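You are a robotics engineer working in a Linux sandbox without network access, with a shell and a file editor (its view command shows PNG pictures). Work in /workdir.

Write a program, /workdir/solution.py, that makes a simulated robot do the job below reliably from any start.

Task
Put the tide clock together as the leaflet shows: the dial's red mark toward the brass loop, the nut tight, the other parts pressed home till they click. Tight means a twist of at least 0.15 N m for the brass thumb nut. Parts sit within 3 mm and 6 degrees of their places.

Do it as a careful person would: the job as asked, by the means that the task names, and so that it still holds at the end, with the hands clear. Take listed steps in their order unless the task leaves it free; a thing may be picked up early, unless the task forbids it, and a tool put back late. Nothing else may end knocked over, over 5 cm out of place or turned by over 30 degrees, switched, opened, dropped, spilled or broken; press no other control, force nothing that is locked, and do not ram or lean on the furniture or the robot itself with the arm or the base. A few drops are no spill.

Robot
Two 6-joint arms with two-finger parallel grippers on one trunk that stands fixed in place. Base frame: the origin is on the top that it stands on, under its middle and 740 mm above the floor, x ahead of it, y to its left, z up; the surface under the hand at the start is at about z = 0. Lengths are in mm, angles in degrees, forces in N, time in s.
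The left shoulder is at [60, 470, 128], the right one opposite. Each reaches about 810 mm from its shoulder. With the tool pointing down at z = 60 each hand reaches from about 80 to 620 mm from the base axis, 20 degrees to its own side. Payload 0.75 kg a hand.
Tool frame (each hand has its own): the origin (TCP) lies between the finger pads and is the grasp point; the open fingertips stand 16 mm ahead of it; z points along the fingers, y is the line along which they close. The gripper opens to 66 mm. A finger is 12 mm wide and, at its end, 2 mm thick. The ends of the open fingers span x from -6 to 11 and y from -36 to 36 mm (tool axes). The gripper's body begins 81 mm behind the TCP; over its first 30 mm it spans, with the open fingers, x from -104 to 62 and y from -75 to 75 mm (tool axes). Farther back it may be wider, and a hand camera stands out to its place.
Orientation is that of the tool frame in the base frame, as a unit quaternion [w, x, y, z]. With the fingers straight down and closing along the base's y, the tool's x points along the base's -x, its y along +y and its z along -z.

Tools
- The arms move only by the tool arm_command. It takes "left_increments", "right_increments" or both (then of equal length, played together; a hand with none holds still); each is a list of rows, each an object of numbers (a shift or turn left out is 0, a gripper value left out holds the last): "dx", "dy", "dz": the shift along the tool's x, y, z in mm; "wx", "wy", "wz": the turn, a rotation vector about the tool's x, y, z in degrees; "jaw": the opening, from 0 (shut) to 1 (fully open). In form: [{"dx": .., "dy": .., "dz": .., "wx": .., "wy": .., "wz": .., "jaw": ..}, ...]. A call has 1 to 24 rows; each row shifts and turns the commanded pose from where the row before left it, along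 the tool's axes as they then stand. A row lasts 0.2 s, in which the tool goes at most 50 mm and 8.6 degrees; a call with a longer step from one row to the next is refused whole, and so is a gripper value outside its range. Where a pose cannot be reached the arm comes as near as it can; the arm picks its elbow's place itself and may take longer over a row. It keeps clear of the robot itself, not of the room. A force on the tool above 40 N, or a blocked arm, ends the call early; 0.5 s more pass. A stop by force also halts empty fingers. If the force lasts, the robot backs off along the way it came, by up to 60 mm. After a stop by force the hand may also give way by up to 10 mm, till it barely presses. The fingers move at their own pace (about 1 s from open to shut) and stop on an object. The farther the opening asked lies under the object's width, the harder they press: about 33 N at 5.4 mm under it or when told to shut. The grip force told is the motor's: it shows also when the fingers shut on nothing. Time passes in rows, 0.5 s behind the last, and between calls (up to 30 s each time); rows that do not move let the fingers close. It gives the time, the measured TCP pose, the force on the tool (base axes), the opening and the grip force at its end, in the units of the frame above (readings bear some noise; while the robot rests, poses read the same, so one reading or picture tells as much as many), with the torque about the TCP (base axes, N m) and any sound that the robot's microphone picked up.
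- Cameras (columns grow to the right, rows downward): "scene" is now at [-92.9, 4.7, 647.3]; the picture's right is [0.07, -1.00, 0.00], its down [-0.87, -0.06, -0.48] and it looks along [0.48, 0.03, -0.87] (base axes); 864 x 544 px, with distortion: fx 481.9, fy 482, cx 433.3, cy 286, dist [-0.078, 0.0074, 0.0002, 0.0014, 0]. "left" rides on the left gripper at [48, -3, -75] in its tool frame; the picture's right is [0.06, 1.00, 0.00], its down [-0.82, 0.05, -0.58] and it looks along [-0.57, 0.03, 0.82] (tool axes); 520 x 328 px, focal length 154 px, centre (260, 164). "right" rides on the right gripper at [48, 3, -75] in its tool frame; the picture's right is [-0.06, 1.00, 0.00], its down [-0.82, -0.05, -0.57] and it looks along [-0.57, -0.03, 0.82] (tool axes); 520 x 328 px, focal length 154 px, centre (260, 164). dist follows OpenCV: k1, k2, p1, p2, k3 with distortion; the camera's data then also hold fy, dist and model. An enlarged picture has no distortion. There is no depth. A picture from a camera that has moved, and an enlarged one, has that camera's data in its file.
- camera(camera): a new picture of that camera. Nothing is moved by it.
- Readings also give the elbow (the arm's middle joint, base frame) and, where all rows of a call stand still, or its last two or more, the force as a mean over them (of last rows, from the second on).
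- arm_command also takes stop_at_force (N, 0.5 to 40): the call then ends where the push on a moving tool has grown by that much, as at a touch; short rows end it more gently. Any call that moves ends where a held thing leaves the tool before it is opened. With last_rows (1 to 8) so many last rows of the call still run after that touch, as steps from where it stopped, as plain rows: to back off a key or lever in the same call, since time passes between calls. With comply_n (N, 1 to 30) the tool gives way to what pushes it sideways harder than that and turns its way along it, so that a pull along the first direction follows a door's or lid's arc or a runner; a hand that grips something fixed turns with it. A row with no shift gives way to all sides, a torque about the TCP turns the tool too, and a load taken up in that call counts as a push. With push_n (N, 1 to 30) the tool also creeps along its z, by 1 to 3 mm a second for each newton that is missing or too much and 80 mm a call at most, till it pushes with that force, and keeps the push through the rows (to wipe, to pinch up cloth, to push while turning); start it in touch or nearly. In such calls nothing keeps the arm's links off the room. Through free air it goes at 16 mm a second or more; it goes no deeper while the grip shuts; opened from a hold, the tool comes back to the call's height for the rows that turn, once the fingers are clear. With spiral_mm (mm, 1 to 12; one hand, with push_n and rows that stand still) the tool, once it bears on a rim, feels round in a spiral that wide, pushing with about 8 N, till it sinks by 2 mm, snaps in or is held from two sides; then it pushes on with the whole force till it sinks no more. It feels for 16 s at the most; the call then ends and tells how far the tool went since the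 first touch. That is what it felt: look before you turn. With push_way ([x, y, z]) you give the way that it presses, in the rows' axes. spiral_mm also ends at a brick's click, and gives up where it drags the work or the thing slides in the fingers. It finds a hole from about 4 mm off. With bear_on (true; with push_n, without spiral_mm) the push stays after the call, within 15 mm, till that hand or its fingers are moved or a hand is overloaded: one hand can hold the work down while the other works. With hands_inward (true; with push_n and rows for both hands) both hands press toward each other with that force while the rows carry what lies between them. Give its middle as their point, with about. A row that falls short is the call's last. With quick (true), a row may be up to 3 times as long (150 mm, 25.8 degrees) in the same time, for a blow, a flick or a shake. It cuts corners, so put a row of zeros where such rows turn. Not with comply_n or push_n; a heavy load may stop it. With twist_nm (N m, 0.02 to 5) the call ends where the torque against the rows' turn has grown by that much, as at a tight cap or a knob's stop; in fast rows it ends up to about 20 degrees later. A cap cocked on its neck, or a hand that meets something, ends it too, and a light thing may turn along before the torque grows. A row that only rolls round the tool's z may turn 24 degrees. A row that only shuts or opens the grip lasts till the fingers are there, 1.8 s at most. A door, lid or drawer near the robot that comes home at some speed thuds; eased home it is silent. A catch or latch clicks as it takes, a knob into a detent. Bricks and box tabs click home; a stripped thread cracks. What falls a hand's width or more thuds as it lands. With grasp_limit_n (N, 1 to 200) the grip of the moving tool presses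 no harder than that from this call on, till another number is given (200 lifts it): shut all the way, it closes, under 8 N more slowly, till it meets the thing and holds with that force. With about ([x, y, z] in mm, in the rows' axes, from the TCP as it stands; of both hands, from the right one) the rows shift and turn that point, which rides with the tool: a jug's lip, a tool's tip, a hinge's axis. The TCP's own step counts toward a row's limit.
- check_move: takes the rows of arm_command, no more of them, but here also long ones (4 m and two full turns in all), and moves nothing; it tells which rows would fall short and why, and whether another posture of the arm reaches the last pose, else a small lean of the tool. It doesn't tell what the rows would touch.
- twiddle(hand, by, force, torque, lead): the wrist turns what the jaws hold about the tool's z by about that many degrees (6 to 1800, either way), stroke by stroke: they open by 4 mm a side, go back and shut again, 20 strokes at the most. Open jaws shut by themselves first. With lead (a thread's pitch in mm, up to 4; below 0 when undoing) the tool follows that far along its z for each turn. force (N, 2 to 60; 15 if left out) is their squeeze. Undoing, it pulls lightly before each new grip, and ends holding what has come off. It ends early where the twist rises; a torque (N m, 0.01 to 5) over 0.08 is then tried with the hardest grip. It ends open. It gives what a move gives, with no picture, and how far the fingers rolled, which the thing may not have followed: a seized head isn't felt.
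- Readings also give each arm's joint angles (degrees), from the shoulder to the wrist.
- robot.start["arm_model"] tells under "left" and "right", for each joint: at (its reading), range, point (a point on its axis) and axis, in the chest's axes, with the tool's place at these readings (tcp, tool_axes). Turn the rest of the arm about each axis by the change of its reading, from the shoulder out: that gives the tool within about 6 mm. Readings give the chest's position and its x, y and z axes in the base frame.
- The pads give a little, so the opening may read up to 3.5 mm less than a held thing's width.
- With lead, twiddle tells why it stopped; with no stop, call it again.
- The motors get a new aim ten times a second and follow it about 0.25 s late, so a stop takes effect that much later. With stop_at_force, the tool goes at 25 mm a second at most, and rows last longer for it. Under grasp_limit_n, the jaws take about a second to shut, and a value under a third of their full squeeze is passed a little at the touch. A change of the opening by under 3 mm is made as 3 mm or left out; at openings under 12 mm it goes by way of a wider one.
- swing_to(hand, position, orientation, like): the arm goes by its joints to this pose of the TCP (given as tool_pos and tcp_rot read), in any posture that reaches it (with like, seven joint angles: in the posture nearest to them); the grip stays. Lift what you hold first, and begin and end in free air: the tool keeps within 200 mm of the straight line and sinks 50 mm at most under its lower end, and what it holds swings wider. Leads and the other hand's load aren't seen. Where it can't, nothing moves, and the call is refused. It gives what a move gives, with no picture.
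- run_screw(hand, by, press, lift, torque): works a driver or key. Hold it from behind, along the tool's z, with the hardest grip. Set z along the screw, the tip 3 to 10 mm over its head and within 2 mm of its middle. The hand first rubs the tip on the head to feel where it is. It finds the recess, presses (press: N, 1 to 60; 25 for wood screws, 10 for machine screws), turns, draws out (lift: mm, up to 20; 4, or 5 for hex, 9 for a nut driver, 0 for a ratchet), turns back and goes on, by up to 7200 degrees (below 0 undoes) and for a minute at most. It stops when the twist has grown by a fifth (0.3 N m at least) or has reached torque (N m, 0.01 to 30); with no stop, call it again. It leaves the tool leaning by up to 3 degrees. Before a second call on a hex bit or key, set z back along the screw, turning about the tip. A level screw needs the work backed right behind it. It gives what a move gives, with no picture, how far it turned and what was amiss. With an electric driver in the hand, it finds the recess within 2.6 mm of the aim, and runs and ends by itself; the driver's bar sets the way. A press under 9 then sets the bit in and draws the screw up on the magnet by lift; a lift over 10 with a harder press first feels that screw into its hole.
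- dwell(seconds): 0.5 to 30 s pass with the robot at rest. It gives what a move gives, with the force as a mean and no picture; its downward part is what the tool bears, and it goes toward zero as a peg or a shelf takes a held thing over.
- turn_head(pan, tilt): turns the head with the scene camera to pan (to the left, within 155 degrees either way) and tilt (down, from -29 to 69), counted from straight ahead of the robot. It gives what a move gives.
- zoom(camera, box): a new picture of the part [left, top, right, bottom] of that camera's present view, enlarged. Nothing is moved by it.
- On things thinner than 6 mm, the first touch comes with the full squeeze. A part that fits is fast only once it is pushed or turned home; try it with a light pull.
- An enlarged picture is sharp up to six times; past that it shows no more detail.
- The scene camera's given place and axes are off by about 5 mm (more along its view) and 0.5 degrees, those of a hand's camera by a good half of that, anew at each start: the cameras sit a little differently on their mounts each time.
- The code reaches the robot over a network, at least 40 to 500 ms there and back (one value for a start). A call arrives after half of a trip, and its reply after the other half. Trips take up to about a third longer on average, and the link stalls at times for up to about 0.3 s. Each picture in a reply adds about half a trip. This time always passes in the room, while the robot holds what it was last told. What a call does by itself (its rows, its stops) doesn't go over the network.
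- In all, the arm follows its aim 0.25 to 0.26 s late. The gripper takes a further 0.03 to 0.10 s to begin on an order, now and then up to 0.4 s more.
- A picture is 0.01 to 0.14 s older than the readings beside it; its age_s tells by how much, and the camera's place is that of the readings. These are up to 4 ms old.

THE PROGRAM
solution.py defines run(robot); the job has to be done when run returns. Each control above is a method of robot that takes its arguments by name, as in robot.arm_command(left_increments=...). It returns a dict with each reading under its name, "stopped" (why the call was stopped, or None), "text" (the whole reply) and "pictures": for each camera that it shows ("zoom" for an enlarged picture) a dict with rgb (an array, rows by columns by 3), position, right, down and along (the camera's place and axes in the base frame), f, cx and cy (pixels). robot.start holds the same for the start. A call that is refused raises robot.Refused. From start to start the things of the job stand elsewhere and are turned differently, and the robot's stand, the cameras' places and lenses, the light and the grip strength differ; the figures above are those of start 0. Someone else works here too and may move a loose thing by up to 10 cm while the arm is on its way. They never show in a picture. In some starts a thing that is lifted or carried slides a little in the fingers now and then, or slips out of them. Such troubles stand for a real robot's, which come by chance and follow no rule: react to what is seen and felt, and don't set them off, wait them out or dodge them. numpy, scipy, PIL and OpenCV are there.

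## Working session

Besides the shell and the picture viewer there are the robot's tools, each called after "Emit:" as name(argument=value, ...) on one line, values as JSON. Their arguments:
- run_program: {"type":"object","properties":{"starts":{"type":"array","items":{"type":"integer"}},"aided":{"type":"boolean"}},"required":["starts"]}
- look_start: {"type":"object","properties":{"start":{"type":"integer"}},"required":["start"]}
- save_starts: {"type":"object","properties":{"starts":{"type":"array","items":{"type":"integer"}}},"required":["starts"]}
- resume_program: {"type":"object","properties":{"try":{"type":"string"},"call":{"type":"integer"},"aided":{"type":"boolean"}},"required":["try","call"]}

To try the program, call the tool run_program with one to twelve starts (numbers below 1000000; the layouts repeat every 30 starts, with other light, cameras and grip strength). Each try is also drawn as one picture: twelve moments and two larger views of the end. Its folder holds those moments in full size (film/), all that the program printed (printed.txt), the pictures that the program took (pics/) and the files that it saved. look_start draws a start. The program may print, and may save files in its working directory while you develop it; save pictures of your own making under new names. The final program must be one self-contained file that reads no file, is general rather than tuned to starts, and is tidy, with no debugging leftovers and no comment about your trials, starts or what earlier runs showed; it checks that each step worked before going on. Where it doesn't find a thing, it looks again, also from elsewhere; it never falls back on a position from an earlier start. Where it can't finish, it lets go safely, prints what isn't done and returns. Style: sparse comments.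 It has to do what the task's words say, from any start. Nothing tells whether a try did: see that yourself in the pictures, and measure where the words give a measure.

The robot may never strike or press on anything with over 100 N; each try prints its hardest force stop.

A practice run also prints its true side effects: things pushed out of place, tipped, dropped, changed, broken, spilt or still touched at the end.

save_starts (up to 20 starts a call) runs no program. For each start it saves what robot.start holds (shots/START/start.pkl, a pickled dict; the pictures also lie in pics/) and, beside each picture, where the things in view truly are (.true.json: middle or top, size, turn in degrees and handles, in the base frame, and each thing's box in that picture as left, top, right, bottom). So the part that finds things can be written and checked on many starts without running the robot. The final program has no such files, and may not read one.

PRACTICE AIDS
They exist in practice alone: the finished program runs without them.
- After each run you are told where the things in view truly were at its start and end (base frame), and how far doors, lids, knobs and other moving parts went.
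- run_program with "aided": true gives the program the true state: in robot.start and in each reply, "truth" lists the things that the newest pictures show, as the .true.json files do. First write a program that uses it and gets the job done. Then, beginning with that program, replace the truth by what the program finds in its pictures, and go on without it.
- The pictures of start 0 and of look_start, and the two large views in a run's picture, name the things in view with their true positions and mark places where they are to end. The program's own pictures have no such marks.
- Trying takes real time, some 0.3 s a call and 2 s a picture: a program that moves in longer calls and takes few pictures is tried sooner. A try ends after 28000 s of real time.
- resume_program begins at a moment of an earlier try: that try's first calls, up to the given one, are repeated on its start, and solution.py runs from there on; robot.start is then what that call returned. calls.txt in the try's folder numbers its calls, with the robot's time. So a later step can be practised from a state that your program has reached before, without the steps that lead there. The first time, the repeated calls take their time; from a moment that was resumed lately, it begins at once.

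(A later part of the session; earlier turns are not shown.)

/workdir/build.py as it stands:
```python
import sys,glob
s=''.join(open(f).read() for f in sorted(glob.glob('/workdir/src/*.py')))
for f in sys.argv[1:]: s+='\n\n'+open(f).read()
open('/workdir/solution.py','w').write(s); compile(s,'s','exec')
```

```bash
cd /workdir && cat src/g_eye.py; cat dbg.py; cat inj.py
```

```text
class Head:
    """The scene camera's place as it is told."""

    def __init__(self, belief, T):
        self.belief, self.T = belief, T

    def jacobian(self, origin):
        return np.zeros((6, len(self.belief.P)))


class Eye(Body):
    """A camera, on the head or on an arm."""

    def __init__(self, link, belief, name, arm=None):
        self.link, self.name, self.arm = link, name, arm
        self.whole = View(link.start["pictures"][name])
        if arm:
            super().__init__(belief, inv(arm.told) @ self.whole.T, spread(2.5, 3.5, 0.3, 0.3), arm)
        else:
            super().__init__(belief, frame(), spread(5, 6, 0.6, 0.6), Head(belief, self.whole.T))

    def picture(self):
        pic = self.link("camera", camera=self.name)["pictures"][self.name]
        if not self.arm:
            self.parent.T = camera_pose(pic)
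        return View(pic, self.T)

    def zoom(self, P, margin):
        """An enlarged picture of the points P, or None if they are out of sight."""
        self.whole.T = self.T
        P = P[apply(inv(self.T), P)[:, 2] > 25]
        if not len(P):
            return None
        uv, size = self.whole.project(P), np.array([self.whole.w, self.whole.h])
        pad = margin * self.whole.scale(P.mean(0))
        lo, hi = np.maximum(uv.min(0) - pad, 0), np.minimum(uv.max(0) + pad, size)
        if (hi - lo).min() < 4:
            return None
        half = size / 2 * np.clip(((hi - lo) / size).max(), 1 / 6, 1)
        middle = np.clip((lo + hi) / 2, half, size - half)
        box = [float(v) for v in (*(middle - half), *(middle + half))]
        pic = self.link("zoom", camera=self.name, box=box)["pictures"]["zoom"]
        return View(pic, self.T)

    def find_fingers(self):
        """Learns from the open fingers where the camera truly sits on the hand."""
        arm, shape = self.arm, finger_shape(self.arm.opening)
        view = self.zoom(apply(arm.T, [(0, -36, 16), (0, 36, 16), (14, 0, -15), (-12, 0, -15)]), 10)
        found = fit(view, shape, arm.T, arm.T, self.belief.doubt(arm, self), radii=(6, 4, 3, 2, 1.4, 1, 0.6))
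        if found.support > 0.6:
            self.belief.learn(arm, self, found)
        return found.support > 0.6


# ---------------------------------------------------------------- the parts

TIP, PINCH = np.array([3.0, 0, 15.8]), np.array([0, 0, 10.0])


def pointing(p, yaw, lean=0.0):
    """The tool with its fingertips at p; lean tips the wrist toward the tool's +x."""
    return down(np.add(p, Z * 5 * abs(np.sin(np.radians(lean)))), yaw) @ frame(R=rot(-Y * np.radians(lean))) @ frame(-TIP)


class Part(Body):
    """A part of the clock.

    rings: how it shows on the Map, at the height level; mark: the kind of edge that tells it from other things;
    width and pinches: across the fingers, and where their tips hold it; gap: how much wider they open to let go;
    period: the turn that maps it onto itself (0 if round); seat: its place in the case;
    gates: heights over the seat, each just above where it could catch;
    rest: where it lies before it is made fast, and slack: how much higher it may seem to lie;
    droop and wobble: how it hangs in the fingers, and how much that varies along and about the tool's axes;
    tumbles: the turns in which it may come to lie after a fall, and middle: where it is taken hold of then.
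    """
    foot, gap, carry, twist, period, mark, clicks, tumbles, middle = 0.0, 12.0, 72.0, 0.0, 360, ANY, True, (), 0 * Z
    yaws, leans, droop, wobble, slack = (0, 180), (0, 10, -10, 18, -18), 0.0, sigmas(0.3, 0.1, 0.3, 0.5, 1, 0.5), 3.5

    def __init__(self, belief):
        super().__init__(belief, frame(), spread(1, 1, 1, 1))
        self.known = self.handled = self.fast = False
        self.tries, self.presses, self.fumbles = 0, 0, []
        grid = np.mgrid[-90:91:3, -90:91:3, :1].reshape(3, -1).T
        self.sole = grid[np.isfinite(self.shape.top(grid))]
        self.cloud = np.vstack([self.shape.samples(np.array([9.0, 9, 500]))[0], self.sole])

    @property
    def fallen(self):
        return bool(self.tumbles) and tilt_of(self.T) > 50

    def failed_at(self, xy):
        """The tool's poses in the failed tries to take it at about xy."""
        return [T for T in self.fumbles if np.linalg.norm(T[:2, 3] - xy) < self.radius + 15]

    def points(self):
        return apply(self.T, self.cloud)

    def lying(self, R):
        """The pose with the turn R in which it touches the table, its middle over the origin."""
        return frame((*(-R @ self.middle)[:2], -(self.cloud @ R[2]).min()), R)

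    def hull(self):
        a = np.linspace(0, 2 * np.pi, 16, endpoint=False)
        return apply(self.T, [(self.radius * np.cos(t), self.radius * np.sin(t), z - self.foot)
                              for t in a for z in (0, self.height)])

    def aloft(self, T):
        return raised(T, max(self.carry - apply(T, self.cloud)[:, 2].min(), 0))

    def hinge(self):
        """The level axis about which a fallen part is turned toward upright."""
        return unit(np.cross(self.T[:3, 2], Z)) if tilt_of(self.T) < 165 else self.T[:3, 0]

    def grips(self):
        """The ways to hold it: a cost, and the tool's pose in the part's frame."""
        if self.fallen:
            (x, y, _), p = self.hinge(), apply(self.T, self.middle)
            p[2], across = max(p[2], 8.5) - 3, np.degrees(np.arctan2(-x, y))
            return [((lean / 48) ** 2, inv(self.T) @ pointing(p, across + yaw, lean) @ frame(4 * Z))
                    for yaw in (0, 180) for lean in (0, 20, -20, 48, -36)]
        return [(self.drawback(yaw, lean), frame(yaw=yaw) @ pointing(pinch, 0, lean))
                for lean in self.leans for yaw in self.yaws for pinch in self.pinches]

    def drawback(self, yaw, lean):
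        return (lean / 12) ** 2

    def stance(self, righting):
        """The pose, at the origin, in which it is set down; a fallen part is turned that far toward upright."""
        if self.fallen:
            return self.lying(rot(self.hinge() * np.radians(righting)) @ self.T[:3, :3])
        return frame(Z * self.foot, yaw=yaw_of(self.T))

    def turns(self):
        """The turns of the part that are as good as one another on its seat."""
        return [frame(yaw=yaw) for yaw in range(0, 360, self.period or 20)]


class Case(Part):
    name, shape, mark = "case", case_shape(), GOLD
    rings, level = [("warm", 0, 80, 1), ("warm", 105, 125, -1)], 22
    radius, height = 115, 41

    def close(self):
        """From now on the dial hides what is inside."""
        self.shape, self.rings, self.level = case_shape(bare=False), [("edge", 76, 86, 1), ("blue", 20, 66, 0.3)], 38


class Cell(Part):
    name, shape, mark = "cell", cell_shape(), GOLD
    rings, level = [("blue", 0, 9, 0.8), ("warm", 8, 26, 0.06), ("blue", 27, 36, -0.4)], 8
    radius, height, foot, width, pinches, gap = 27, 14, 7.0, 13.6, [(0, 0, -4)], 6
    seat, gates, rest, slack, top = (0, 50.5, 19.6), (13,), 6.5, 1.6, 6.8

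    def turns(self):
        """Rolled a little, so that the hand leans away from the case's wall."""
        return [frame(R=rot(X * np.radians(angle))) for angle in (10, 18)]


class Movement(Part):
    name, shape, mark, period, yaws = "movement", movement_shape(), GOLD, 90, (0, 90, 180, 270)
    rings, level = [("dark", 8, 25, 1), ("dark", 46, 56, -1), ("odd", 52, 62, -1)], 10
    radius, height, width, pinches = 38, 47, 53.5, [(0, 0, 5)]
    seat, gates, rest, slack, top = (0, 0, 11.4), (9,), 0.8, 2.2, 17
    tumbles, middle = [65 * X, 90 * X, 112 * X, 133 * X], Z * 8.5


class Pointer(Part):
    """A part that is held by a round hub, best with its mark in sight between the fingers."""
    yaws = (50, 70, 90, 110, 130, 230, 250, 270, 290, 310)

    def drawback(self, yaw, lean):
        return super().drawback(yaw, lean) + (wrap(yaw - 90, 180) / 25) ** 2


class Dial(Pointer):
    name, shape, mark, clicks = "dial", dial_shape(), RED, False
    rings, level = [("blue", 20, 66, 0.3), ("warm", 0, 10, 0.7), ("blue", 80, 95, -0.5)], 8
    radius, height, width, pinches = 73, 12, 23.7, [(0, 0, 5)]
    seat, gates, rest = (0, 0, 28.8), (32, 22.5), 0


class Nut(Part):
    name, shape, clicks, period, yaws, leans = "nut", nut_shape(), False, 0, range(0, 360, 20), (0, 15, -15)
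    rings, level = [("brass", 0, 13, 0.5), ("odd", 0, 16, 0.6), ("odd", 23, 30, -1), ("blue", 0, 25, -0.15)], 5
    radius, height, width, pinches = 14, 8, 27, [(-2, 0, 1.5)]
    seat, gates, rest, pitch, twist = (0, 0, 41.1), (19, 10), 7.4, 1.25, -150
    tumbles, middle, threaded = [90 * X], Z * 3.75, False

    def drawback(self, yaw, lean):
        return abs(lean)

    def turn_over(self):
        """Its two faces look alike, but only one takes the thread."""
        self.local = self.local @ frame(2 * self.middle, rot(X * np.pi))


class Hand(Pointer):
    name, shape, mark = "hand", hand_shape(), RED
    rings, level = [("red", 0, 8, 1), ("red", 10, 40, 0.04), ("red", 14, 22, -0.8)], 6
    radius, height, width, pinches = 59, 12, 14.9, [(0, 0, 3)]
    seat, gates, rest, top = (0, 0, 50.3), (10,), 1, 11.4
    tumbles, middle = [90 * Y, -90 * Y, 180 * Y], Z * 7.5


class Rim(Part):
    name, shape, mark, period, yaws = "rim", rim_shape(), BLUE, 0, range(0, 360, 20)
    rings, level = [("blue", 76, 86, 1), ("blue", 30, 62, -0.6)], 10
    radius, height, width, pinches, gap, carry = 86, 18, 12, [(0, 80, 7), (0, -80, 7)], 8, 84
    seat, gates, rest, top = (0, 0, 36), (8,), 1, 18
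    droop, wobble, slack = 3.7, sigmas(0.4, 0.15, 1.2, 1.5, 1.2, 1.5), 2.8
import pickle,time,builtins,sys
LOG=open('log.txt','w') if 'OFFLINE' not in globals() else sys.stdout
def print(*a): builtins.print(*a,file=LOG,flush=True)
np.set_printoptions(precision=2,suppress=True,linewidth=200)
NAMES=dict(case='tide clock case',dial='tide dial',cell='clock cell',movement='clock movement',nut='brass thumb nut',hand='red clock hand',rim='blue clock rim')
def true_pose(things,name):
    t=[t for t in things or [] if t['name']==NAMES[name]]
    if not t: return None
    t=t[0]; T=frame((t['centre'][0],t['centre'][1],t['foot_top_z'][0]),yaw=t['yaw'])
    return T@frame((0,{'case':-15,'hand':-19}.get(name,0),0))
def six(d): return '[%s | %s]'%(' '.join('%.1f'%v for v in d[:3]),' '.join('%.1f'%v for v in np.degrees(d[3:])))
class D: opts=[]; inmatch=False; pic=0; count=0; n=0; truth=None; t=0; job=None; draw=True
REC=[]
def _measure(self,eye,view,part,_m=Bench.measure):
    D.last=found=_m(self,eye,view,part); found.off=offset(found.T,part.T); found.chi=self.belief.surprise(part,eye,found) if len(found.met) else 0
    D.opts.append(found)
    if not D.inmatch: report(self,eye,view,part,found,found.support>.6,'probe')
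    return found
def _match(self,eye,view,part,slips=(),_m=Bench.match):
    D.opts=[]; D.inmatch=True
    rec=dict(call=D.pic,eye=eye.name,camT=eye.T,tool=eye.arm.T if eye.arm else None,holder=part.parent.T if isinstance(part.parent,Arm) else None,mask=cv2.imencode('.png',view.mask)[1],part=part.name,closed=self.dial.fast,T=part.T,cov=self.belief.doubt(part,eye),
             others=[(o.name,o.T) for o in self.parts if o is not part and o.known],slips=bool(slips),truth=[t for t in D.truth or [] if t['name']==NAMES[part.name]])
    got=_m(self,eye,view,part,slips); D.inmatch=False
    found=got or max(D.opts,key=lambda f:f.merit)
    report(self,eye,view,part,found,bool(got),'slip%d'%D.opts.index(found) if D.opts.index(found) else '')
    rec.update(n=D.count,found=found.T,support=found.support,good=bool(got)); REC.append(rec)
    return got
def report(self,eye,view,part,found,good,note):
    D.count+=1
    tr=[t for t in D.truth or [] if t['name']==NAMES[part.name]]
    print('    look',D.count,eye.name,part.name,'sup %.2f mark %.2f n %d chi %.0f'%(found.support,found.share(part.mark,-1),len(found.met),found.chi),six(found.off),'at',np.round(found.T[:3,3],1),'%.1f tilt %.0f'%(yaw_of(found.T),tilt_of(found.T)),note,'' if good else 'BAD',
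          *(['TRUE',np.round(true_pose(tr,part.name)[:3,3]),tr[0]['yaw'],tr[0]['tilt']] if tr else []))
    if D.draw:
        im=view.rgb.astype(np.uint8).copy(); im[view.mask>0]=im[view.mask>0]*.8+[0,40,40]
        P,uv,n,k=view.outline(part.shape,found.T,self.others(part))
        if len(P):
            d,w=view.edges(uv,n,k,max(2,0.6*view.scale(found.T[:3,3])))
            for p,dd,ww in zip(uv,d,w): cv2.circle(im,(int(round(p[0]*16)),int(round(p[1]*16))),18,(0,255,0) if ww>.15 and abs(dd)<1.5 else (255,0,255),-1,cv2.LINE_AA,4)
        cv2.putText(im,'%d %s %.2f'%(D.count,part.name,found.support),(4,16),0,.55,(255,255,0) if good else (255,0,0),2)
        cv2.imwrite('L%03d.jpg'%D.count,im[...,::-1],[cv2.IMWRITE_JPEG_QUALITY,80])
Bench.measure=_measure; Bench.match=_match
KNOWN=('stops so far','time_s','left_','right_','chest','head pan','left joints','right joints')
def extra(r): return ' / '.join(l for l in r['text'].split('\n') if l and not l.startswith(KNOWN))
def _call(self,control,_c=Link.__call__,**kw):
    o=_c(self,control,**kw); D.n+=1; D.t=o.get('time_s',D.t)
    if control in('zoom','camera'): D.truth=o.get('truth'); D.pic=D.n
    if (control not in('zoom','camera') or 'heard' in o['text']) and extra(o) and 'every row' not in o['text']: print('    >>',D.n,control,extra(o)[:300])
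    return o
Link.__call__=_call
def trace(cls,*names):
    for name in names:
        def f(self,*a,_f=getattr(cls,name),_n=name,**k):
            print('  ##',_n,*[getattr(x,'name',getattr(x,'side','')) for x in a],'call',D.n,'t %.0f'%D.t)
            return _f(self,*a,**k)
        setattr(cls,name,f)
trace(Bench,'survey','gauge','locate')
SKIP=('link','belief','chain','whole','shape','cloud','sole','table')
def save(J,tag):
    objs=J.belief.members+[J.scene.parent]; nm={id(m):i for i,m in enumerate(objs)}
    st=[{k:(('ref',nm[id(v)]) if id(v) in nm else v) for k,v in m.__dict__.items() if k not in SKIP} for m in objs]
    pickle.dump((J.link.start,J.belief.P,st,D.n,J.pan,J.link.clicks),open('ck_%s.pkl'%tag,'wb')); print('CHECKPOINT',tag,'call',D.n)
def restore(robot,path,cls):
    start,P,st,D.n,pan,clicks=pickle.load(open(path,'rb'))
    class R:
        Refused=robot.Refused
        def __getattr__(s,k): return getattr(robot,k)
    r=R(); r.start=start; J=cls(r); J.belief.P=P; J.pan=pan; J.link.clicks=clicks; objs=J.belief.members+[J.scene.parent]
    for m,d in zip(objs,st):
        for k,v in d.items():
            if k not in SKIP: setattr(m,k,objs[v[1]] if isinstance(v,tuple) and v[:1]==('ref',) else v)
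    for a in J.arms: a.checked={}
    if J.dial.fast: J.case.close()
    J.link('dwell',seconds=0.5)
    return J
trace(Job,'pick','set_down','insert','press','release','withdraw','screw','stroke','take_nut','fasten_nut','bring','approach','align')
def _advance(self,part,_f=Job.advance):
    D.job=self; pickle.dump(REC,open('rec.pkl','wb')); print('=====',part.name,part.tries); save(self,'%s%d'%(part.name,part.tries)); _f(self,part)
    if part.fast: print('  DONE',part.name,'miss',np.array(self.miss(part)),'call',D.n,'t %.0f'%D.t,'real %.0f'%(time.time()-T0))
Job.advance=_advance; T0=time.time()
def _plan(self,part,start,targets,clear,_f=Planner.plan):
    p=_f(self,part,start,targets,clear)
    print('    plan',part.name,np.round(start[:2,3]),'->',np.round(targets[0][:2,3]),'cost %.1f'%p.cost,*([p.arm.side,'lean %.0f %.0f'%(180-tilt_of(start@p.grip),180-tilt_of(p.target@p.grip)),'twists',[round(p.arm.sense*np.degrees(p.arm.joints(T@p.grip)[5])) for T in (start,raised(p.target,clear))],'span %.0f'%p.arm.span(raised(p.target,clear)@p.grip)] if p.arm else []))
    return p
Planner.plan=_plan
def _step(self,goal,tip=np.eye(4),load=0.0,_f=Arm.step):
    _f(self,goal,tip,load); print('      step',D.n,self.side[0],six(offset(self.T@tip,goal)),'z %.1f'%(self.T@tip)[2,3],'F',self.force,*(['load',load] if load else []))
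Arm.step=_step
def _roll(self,a,_f=Arm.roll):
    _f(self,a); print('      roll',D.n,'%.0f twist %.0f tq %.3f'%(a,self.twist,self.roll_torque),'F',self.force,'z %.1f w %.1f'%(self.T[2,3],self.opening))
Arm.roll=_roll
def _grasp(self,arm,part,T,_f=Job.grasp):
    try: _f(self,arm,part,T)
    finally: print('    grasp',part.name,arm.opening,six(offset(arm.T,T)))
Job.grasp=_grasp
def _regard(self,arm,part,_f=Job.regard):
    b=part.local; r=_f(self,arm,part); print('    held',r,six(offset(part.local,b)),'w',arm.opening); return r
Job.regard=_regard

def _leave(self,_f=Job.leave):
    _f(self); pickle.dump(REC,open('rec.pkl','wb'))
    for p in self.parts[1:]: print('  FINAL',p.name,p.fast,np.array(self.miss(p)))
    print('  FINAL calls',D.n,'t %.0f'%D.t,'real %.0f'%(time.time()-T0)); builtins.print('undone',[p.name for p in self.parts[1:] if not (p.fast and self.placed(p))])
Job.leave=_leave
class Abort(Exception): pass
def _locate(self,part,_f=Bench.locate):
    try: _f(self,part)
    except Trouble as t:
        D.lost=getattr(D,'lost',0)+1
        if D.lost>=2: raise Abort(str(t))
        raise
Bench.locate=_locate
def run(robot):
    job=Job(robot)
    try: job.prepare(); job.assemble()
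    except (Trouble,Failure,Abort) as t: print(t)
    finally: pickle.dump(REC,open('rec.pkl','wb'))
    job.leave()
def _ff(self,_f=Eye.find_fingers):
    r=_f(self); print('  fingers',self.name,r); return r
Eye.find_fingers=_ff
class I: rng=None; left=None; count={}; FIRST,LATER=0.5,0.1; aim=None
def _rows(self,path,_f=Arm.rows): I.aim=self.aim; return _f(self,path)
Arm.rows=_rows
def _pick(self,arm,part,G,_f=Job.pick):
    I.left=None; fallen=part.fallen; _f(self,arm,part,G)
    if I.rng is None: I.rng=np.random.default_rng(int(time.time()*1000)%2**31)
    if not fallen and I.rng.random()<(I.LATER if I.count.get(part.name) else I.FIRST):
        I.left=I.rng.uniform(0,50+np.linalg.norm(part.T[:2,3]-self.seat(part)[:2,3])+25); I.part=part
Job.pick=_pick
def _send(self,rows,_f=Arm.send):
    if I.left is not None and I.part.parent is self and 'jaw' not in rows[0] and len(rows)>3:
        for k,r in enumerate(rows[:22]):
            I.left-=np.linalg.norm([r['dx'],r['dy'],r['dz']])
            if I.left<0:
                I.left=None; I.count[I.part.name]=I.count.get(I.part.name,0)+1
                rows=[dict(r) for r in rows[:k+3]]; rows[k]['jaw']=min((I.part.width+5)/66,1)
                T=self.chain.forward(I.aim)[0]
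                for r in rows: T=T@frame((r['dx'],r['dy'],r['dz']),rot(np.radians([r['wx'],r['wy'],r['wz']])))
                self.aim=self.chain.inverse(T,I.aim); _f(self,rows); self.jaws(0)
                raise Trouble('INJECTED drop at %s'%np.round(I.part.T[:3,3]))
        else: pass
    _f(self,rows)
Arm.send=_send
for _n in('lower','release'):
    def _g(self,*a,_f=getattr(Job,_n),**k): I.left=None; return _f(self,*a,**k)
    setattr(Job,_n,_g)
```

```bash
cd /workdir && grep -v "probe BAD\|check_move" runs/046_start159/log.txt | cut -c1-170 | head -90
```

```text
===== nut 3
CHECKPOINT nut3 call 371
  ## locate nut call 376 t 652
  ## survey scene  nut call 377 t 652
    look 1 scene nut sup 0.91 mark 0.91 n 76 chi 16 [-1.3 -1.3 -1.1 | -11.6 20.1 -0.0] at [315.5 102.2  30.9] -0.0 tilt 23 probe 
    look 2 scene nut sup 0.66 mark 0.66 n 79 chi 1 [0.2 -0.2 -0.4 | 0.2 -0.7 0.4] at [305.7  99.8  45. ] 107.5 tilt 89 probe 
    look 3 scene nut sup 0.95 mark 0.95 n 73 chi 1 [0.5 0.1 -0.8 | -0.0 0.0 0.0] at [315.9 102.2  30.1] -0.0 tilt 23  
  ## locate case call 379 t 652
    look 4 scene dial sup 1.00 mark 1.00 n 169 chi 0 [0.0 -0.0 0.0 | 0.0 -0.0 0.0] at [369.6 133.7  28.8] -16.5 tilt 0  
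    look 5 scene case sup 0.96 mark 1.00 n 112 chi 0 [-0.0 0.0 -0.0 | 0.0 0.0 -0.0] at [368.9 134.1  -0.1] -16.5 tilt 0  
  ## bring nut call 380 t 652
    plan nut [316. 102.] -> [198.  12.] cost 6.3 left lean 23 0 twists [-76, -114] span 490
    plan nut [198.  12.] -> [369. 134.] cost 0.2 left lean 0 0 twists [-14, -112] span 481
    plan nut [316. 102.] -> [142.  30.] cost 6.3 left lean 23 0 twists [-76, -120] span 460
    plan nut [142.  30.] -> [369. 134.] cost 0.2 left lean 0 0 twists [0, -112] span 481
    plan nut [316. 102.] -> [305.   0.] cost 6.3 left lean 23 0 twists [-76, -123] span 541
    plan nut [305.   0.] -> [369. 134.] cost 0.2 left lean 0 0 twists [-23, -112] span 481
    plan nut [316. 102.] -> [235.  48.] cost 6.3 left lean 23 0 twists [-76, -108] span 470
    plan nut [235.  48.] -> [369. 134.] cost 0.2 left lean 0 0 twists [-8, -112] span 481
    plan nut [316. 102.] -> [182.  62.] cost 6.3 left lean 23 0 twists [-76, -114] span 439
    plan nut [182.  62.] -> [369. 134.] cost 0.2 left lean 0 0 twists [6, -112] span 481
    plan nut [316. 102.] -> [142.  92.] cost 6.3 left lean 23 0 twists [-76, -118] span 401
    plan nut [142.  92.] -> [369. 134.] cost 0.2 left lean 0 0 twists [1, -112] span 481
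  ## pick left nut  call 418 t 652
    look 6 left nut sup 0.82 mark 0.82 n 104 chi 17 [-5.2 -1.0 7.5 | -0.4 0.8 -0.0] at [310.7 101.3  37.6] -0.0 tilt 24  
    look 7 left nut sup 0.78 mark 0.78 n 104 chi 8 [0.3 0.1 0.4 | -0.3 0.1 0.0] at [311.2 101.3  37.9] -0.1 tilt 24  
      step 425 l [1.0 -0.2 0.4 | 0.2 -0.0 -0.0] z 66.4 F [ 0.8 -0.6  0.3]
      step 426 l [0.8 -0.2 0.3 | 0.2 -0.0 -0.0] z 66.3 F [ 0.2 -0.6  0.7]
      step 427 l [0.4 -0.4 -0.0 | 0.3 0.3 0.0] z 63.7 F [-1.5  1.   0.8]
      step 428 l [0.6 0.2 0.3 | 0.6 0.3 -0.0] z 61.5 F [-0.3  1.7  1.3]
      step 429 l [-1.4 -0.0 -1.9 | 1.1 0.8 -0.3] z 57.1 F [-1.9  2.3  1.8]
      step 430 l [0.9 -0.2 1.7 | 0.8 0.6 0.1] z 56.3 F [-1.   0.7  1.2]
      step 431 l [0.5 0.5 -0.3 | 1.0 0.8 -0.1] z 53.5 F [-0.6 -0.1  1.3]
      step 432 l [0.2 -0.8 0.9 | 0.7 0.9 -0.0] z 53.9 F [ 1.2 -0.8  0.5]
      step 433 l [0.3 -0.1 0.4 | 0.8 0.8 -0.2] z 53.4 F [-0.7  0.3  0. ]
    grasp nut 26.6 [0.3 -0.1 0.3 | 0.8 0.8 -0.2]
    look 8 left nut sup 0.87 mark 0.87 n 84 chi 0 [0.0 -0.2 0.0 | -0.5 0.4 0.1] at [310.1 101.6  59.3] -0.3 tilt 25  
    held True [0.1 -0.2 0.0 | 0.2 0.6 -0.0] w 26.6
  ## set_down left nut  call 436 t 699
    look 9 left nut sup 0.91 mark 0.91 n 85 chi 1 [0.1 -0.0 -0.1 | -0.1 -0.4 -0.0] at [182.8  65.1  71.5] 0.1 tilt 0  
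    held True [-0.1 -0.1 0.1 | 0.3 -0.2 -0.0] w 26.6
      step 442 l [1.6 1.3 0.1 | 0.8 -0.1 0.1] z 4.4 F [-0.6  0.8  0.5]
      step 443 l [1.3 0.7 -0.4 | 0.8 -0.1 0.2] z 1.5 F [-0.6  1.9  2. ]
      step 444 l [1.5 -0.4 2.5 | 0.6 -0.2 0.2] z 1.5 F [0.  1.8 5. ]
      step 445 l [1.5 -0.5 2.5 | 0.6 -0.2 0.2] z 1.5 F [-0.4  1.5  4.6]
===== dial 5
CHECKPOINT dial5 call 447
  ## locate case call 451 t 728
    look 10 scene case sup 0.97 mark 1.00 n 128 chi 1 [0.0 0.0 -0.0 | 0.0 0.0 -0.0] at [368.9 134.1  -0.1] -16.5 tilt 0  
    look 11 scene movement sup 0.65 mark 0.45 n 17 chi 1 [0.0 -0.1 -0.0 | 0.0 0.0 0.0] at [368.8 134.1  11.4] 73.9 tilt 0  BAD
  ## locate dial call 452 t 728
    look 12 scene dial sup 0.99 mark 1.00 n 169 chi 0 [0.0 -0.0 0.0 | 0.0 -0.0 0.0] at [369.6 133.7  28.8] -16.5 tilt 0  
  DONE dial miss [0.88 0.07 0.13 0.04] call 453 t 728 real 445
===== nut 4
CHECKPOINT nut4 call 453
  ## locate case call 454 t 728
    look 13 scene dial sup 1.00 mark 1.00 n 169 chi 0 [0.0 -0.0 0.0 | 0.0 -0.0 -0.0] at [369.5 133.7  28.8] -16.5 tilt 0  
    look 14 scene case sup 0.96 mark 1.00 n 112 chi 0 [-0.0 0.0 -0.0 | 0.0 0.0 -0.0] at [368.9 134.1  -0.1] -16.5 tilt 0  
  ## locate nut call 455 t 728
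    look 15 scene nut sup 0.94 mark 0.94 n 104 chi 3 [-0.2 0.4 -0.0 | 0.0 0.0 0.0] at [183.8  62.4  -0. ] 0.2 tilt 0  
  ## bring nut call 456 t 728
    plan nut [184.  62.] -> [369. 134.] cost 0.2 left lean 0 0 twists [6, -112] span 482
  ## pick left nut  call 469 t 728
    look 16 left nut sup 0.68 mark 0.68 n 104 chi 1 [-0.0 -0.0 0.2 | 0.0 0.0 0.0] at [183.9  62.1   0.2] 0.2 tilt 0  
    look 17 left nut sup 0.74 mark 0.74 n 104 chi 4 [-0.0 0.1 0.4 | 0.0 -0.0 0.0] at [183.9  62.2   0.4] 0.2 tilt 0  
      step 476 l [0.2 1.1 -0.9 | 0.4 0.0 -0.2] z 18.4 F [-0.2  2.6  1.1]
      step 477 l [0.1 -0.4 -0.4 | 0.1 0.2 0.0] z 16.9 F [-0.6  3.2  0.3]
    grasp nut 26.6 [-0.1 -0.4 -1.0 | 0.3 0.4 0.0]
    look 18 left nut sup 0.86 mark 0.86 n 84 chi 2 [-0.1 0.3 0.6 | 0.6 0.8 0.0] at [183.2  63.3  25.6] 0.2 tilt 1  
    held True [0.3 -0.1 -0.5 | 0.6 0.8 -0.0] w 26.6
  ## insert left nut call 480 t 753
  ## approach left nut call 480 t 753
    look 19 left dial sup 0.94 mark 1.00 n 144 chi 1 [-0.1 -0.2 0.2 | -0.1 0.1 0.1] at [369.6 133.2  29. ] -16.4 tilt 0  
    look 20 left case sup 0.92 mark 1.00 n 52 chi 0 [0.0 -0.0 -0.0 | 0.0 -0.0 0.0] at [369.  133.8  -0.1] -16.4 tilt 0  
    look 21 left nut sup 0.89 mark 0.89 n 84 chi 1 [-0.1 -0.0 0.2 | 0.4 0.3 -0.0] at [369.2 134.7  74.1] 143.4 tilt 1  
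    held True [0.1 0.1 -0.2 | -0.4 -0.2 0.0] w 26.3
    look 22 left dial sup 0.93 mark 1.00 n 146 chi 2 [0.2 0.4 0.1 | -0.0 0.0 -0.1] at [369.9 133.8  29. ] -16.5 tilt 0  
    look 23 left case sup 0.90 mark 1.00 n 50 chi 0 [0.0 0.0 0.0 | 0.0 -0.0 -0.0] at [369.2 134.1  -0.1] -16.5 tilt 0  
    look 24 left nut sup 0.86 mark 0.86 n 84 chi 1 [-0.1 -0.0 0.1 | 0.1 0.5 -0.0] at [369.8 131.9  66.8] 143.4 tilt 0  
    held True [0.1 0.1 -0.1 | -0.5 0.1 0.0] w 26.3
      step 489 l [-0.9 -0.0 -1.3 | 0.1 0.2 0.2] z 58.7 F [ 1.3 -2.1 -0.3]
      step 490 l [-0.9 0.2 -1.2 | 0.1 0.2 -0.1] z 58.8 F [ 1.  -0.7 -1.7]
      step 491 l [-0.8 0.2 -0.8 | 0.1 0.2 -0.1] z 59.2 F [ 0.8  0.1 -1.8]
      step 492 l [-0.9 0.2 -0.4 | 0.0 0.0 -0.1] z 59.6 F [ 0.7 -0.5 -1.3]
      step 493 l [0.1 -0.9 0.0 | -0.3 -0.2 -0.2] z 60.0 F [ 2.2 -0.7 -1.5]
      step 494 l [-1.6 0.7 0.1 | 0.1 0.3 -0.1] z 60.1 F [-1.1  0.3 -1.2]
      step 495 l [0.3 -0.8 0.2 | -0.1 -0.2 -0.1] z 60.2 F [-1.   2.3 -1.8]
      step 496 l [-0.1 0.4 0.3 | 0.1 -0.1 -0.1] z 60.3 F [-0.8  0.9 -0.9]
      step 497 l [0.7 -0.9 1.9 | -0.2 -0.1 -0.0] z 59.7 F [-1.8  1.6 -1.1]
      step 498 l [0.4 -0.3 1.5 | 0.0 0.0 -0.0] z 58.7 F [-1.3  0.9 -0.3]
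```

```bash
cd /workdir && cp -r src old/src_v9 && python3 build.py dbg.py && tail -5 solution.py
```

```text
    finally: pickle.dump(REC,open('rec.pkl','wb'))
    job.leave()
def _ff(self,_f=Eye.find_fingers):
    r=_f(self); print('  fingers',self.name,r); return r
Eye.find_fingers=_ff
```

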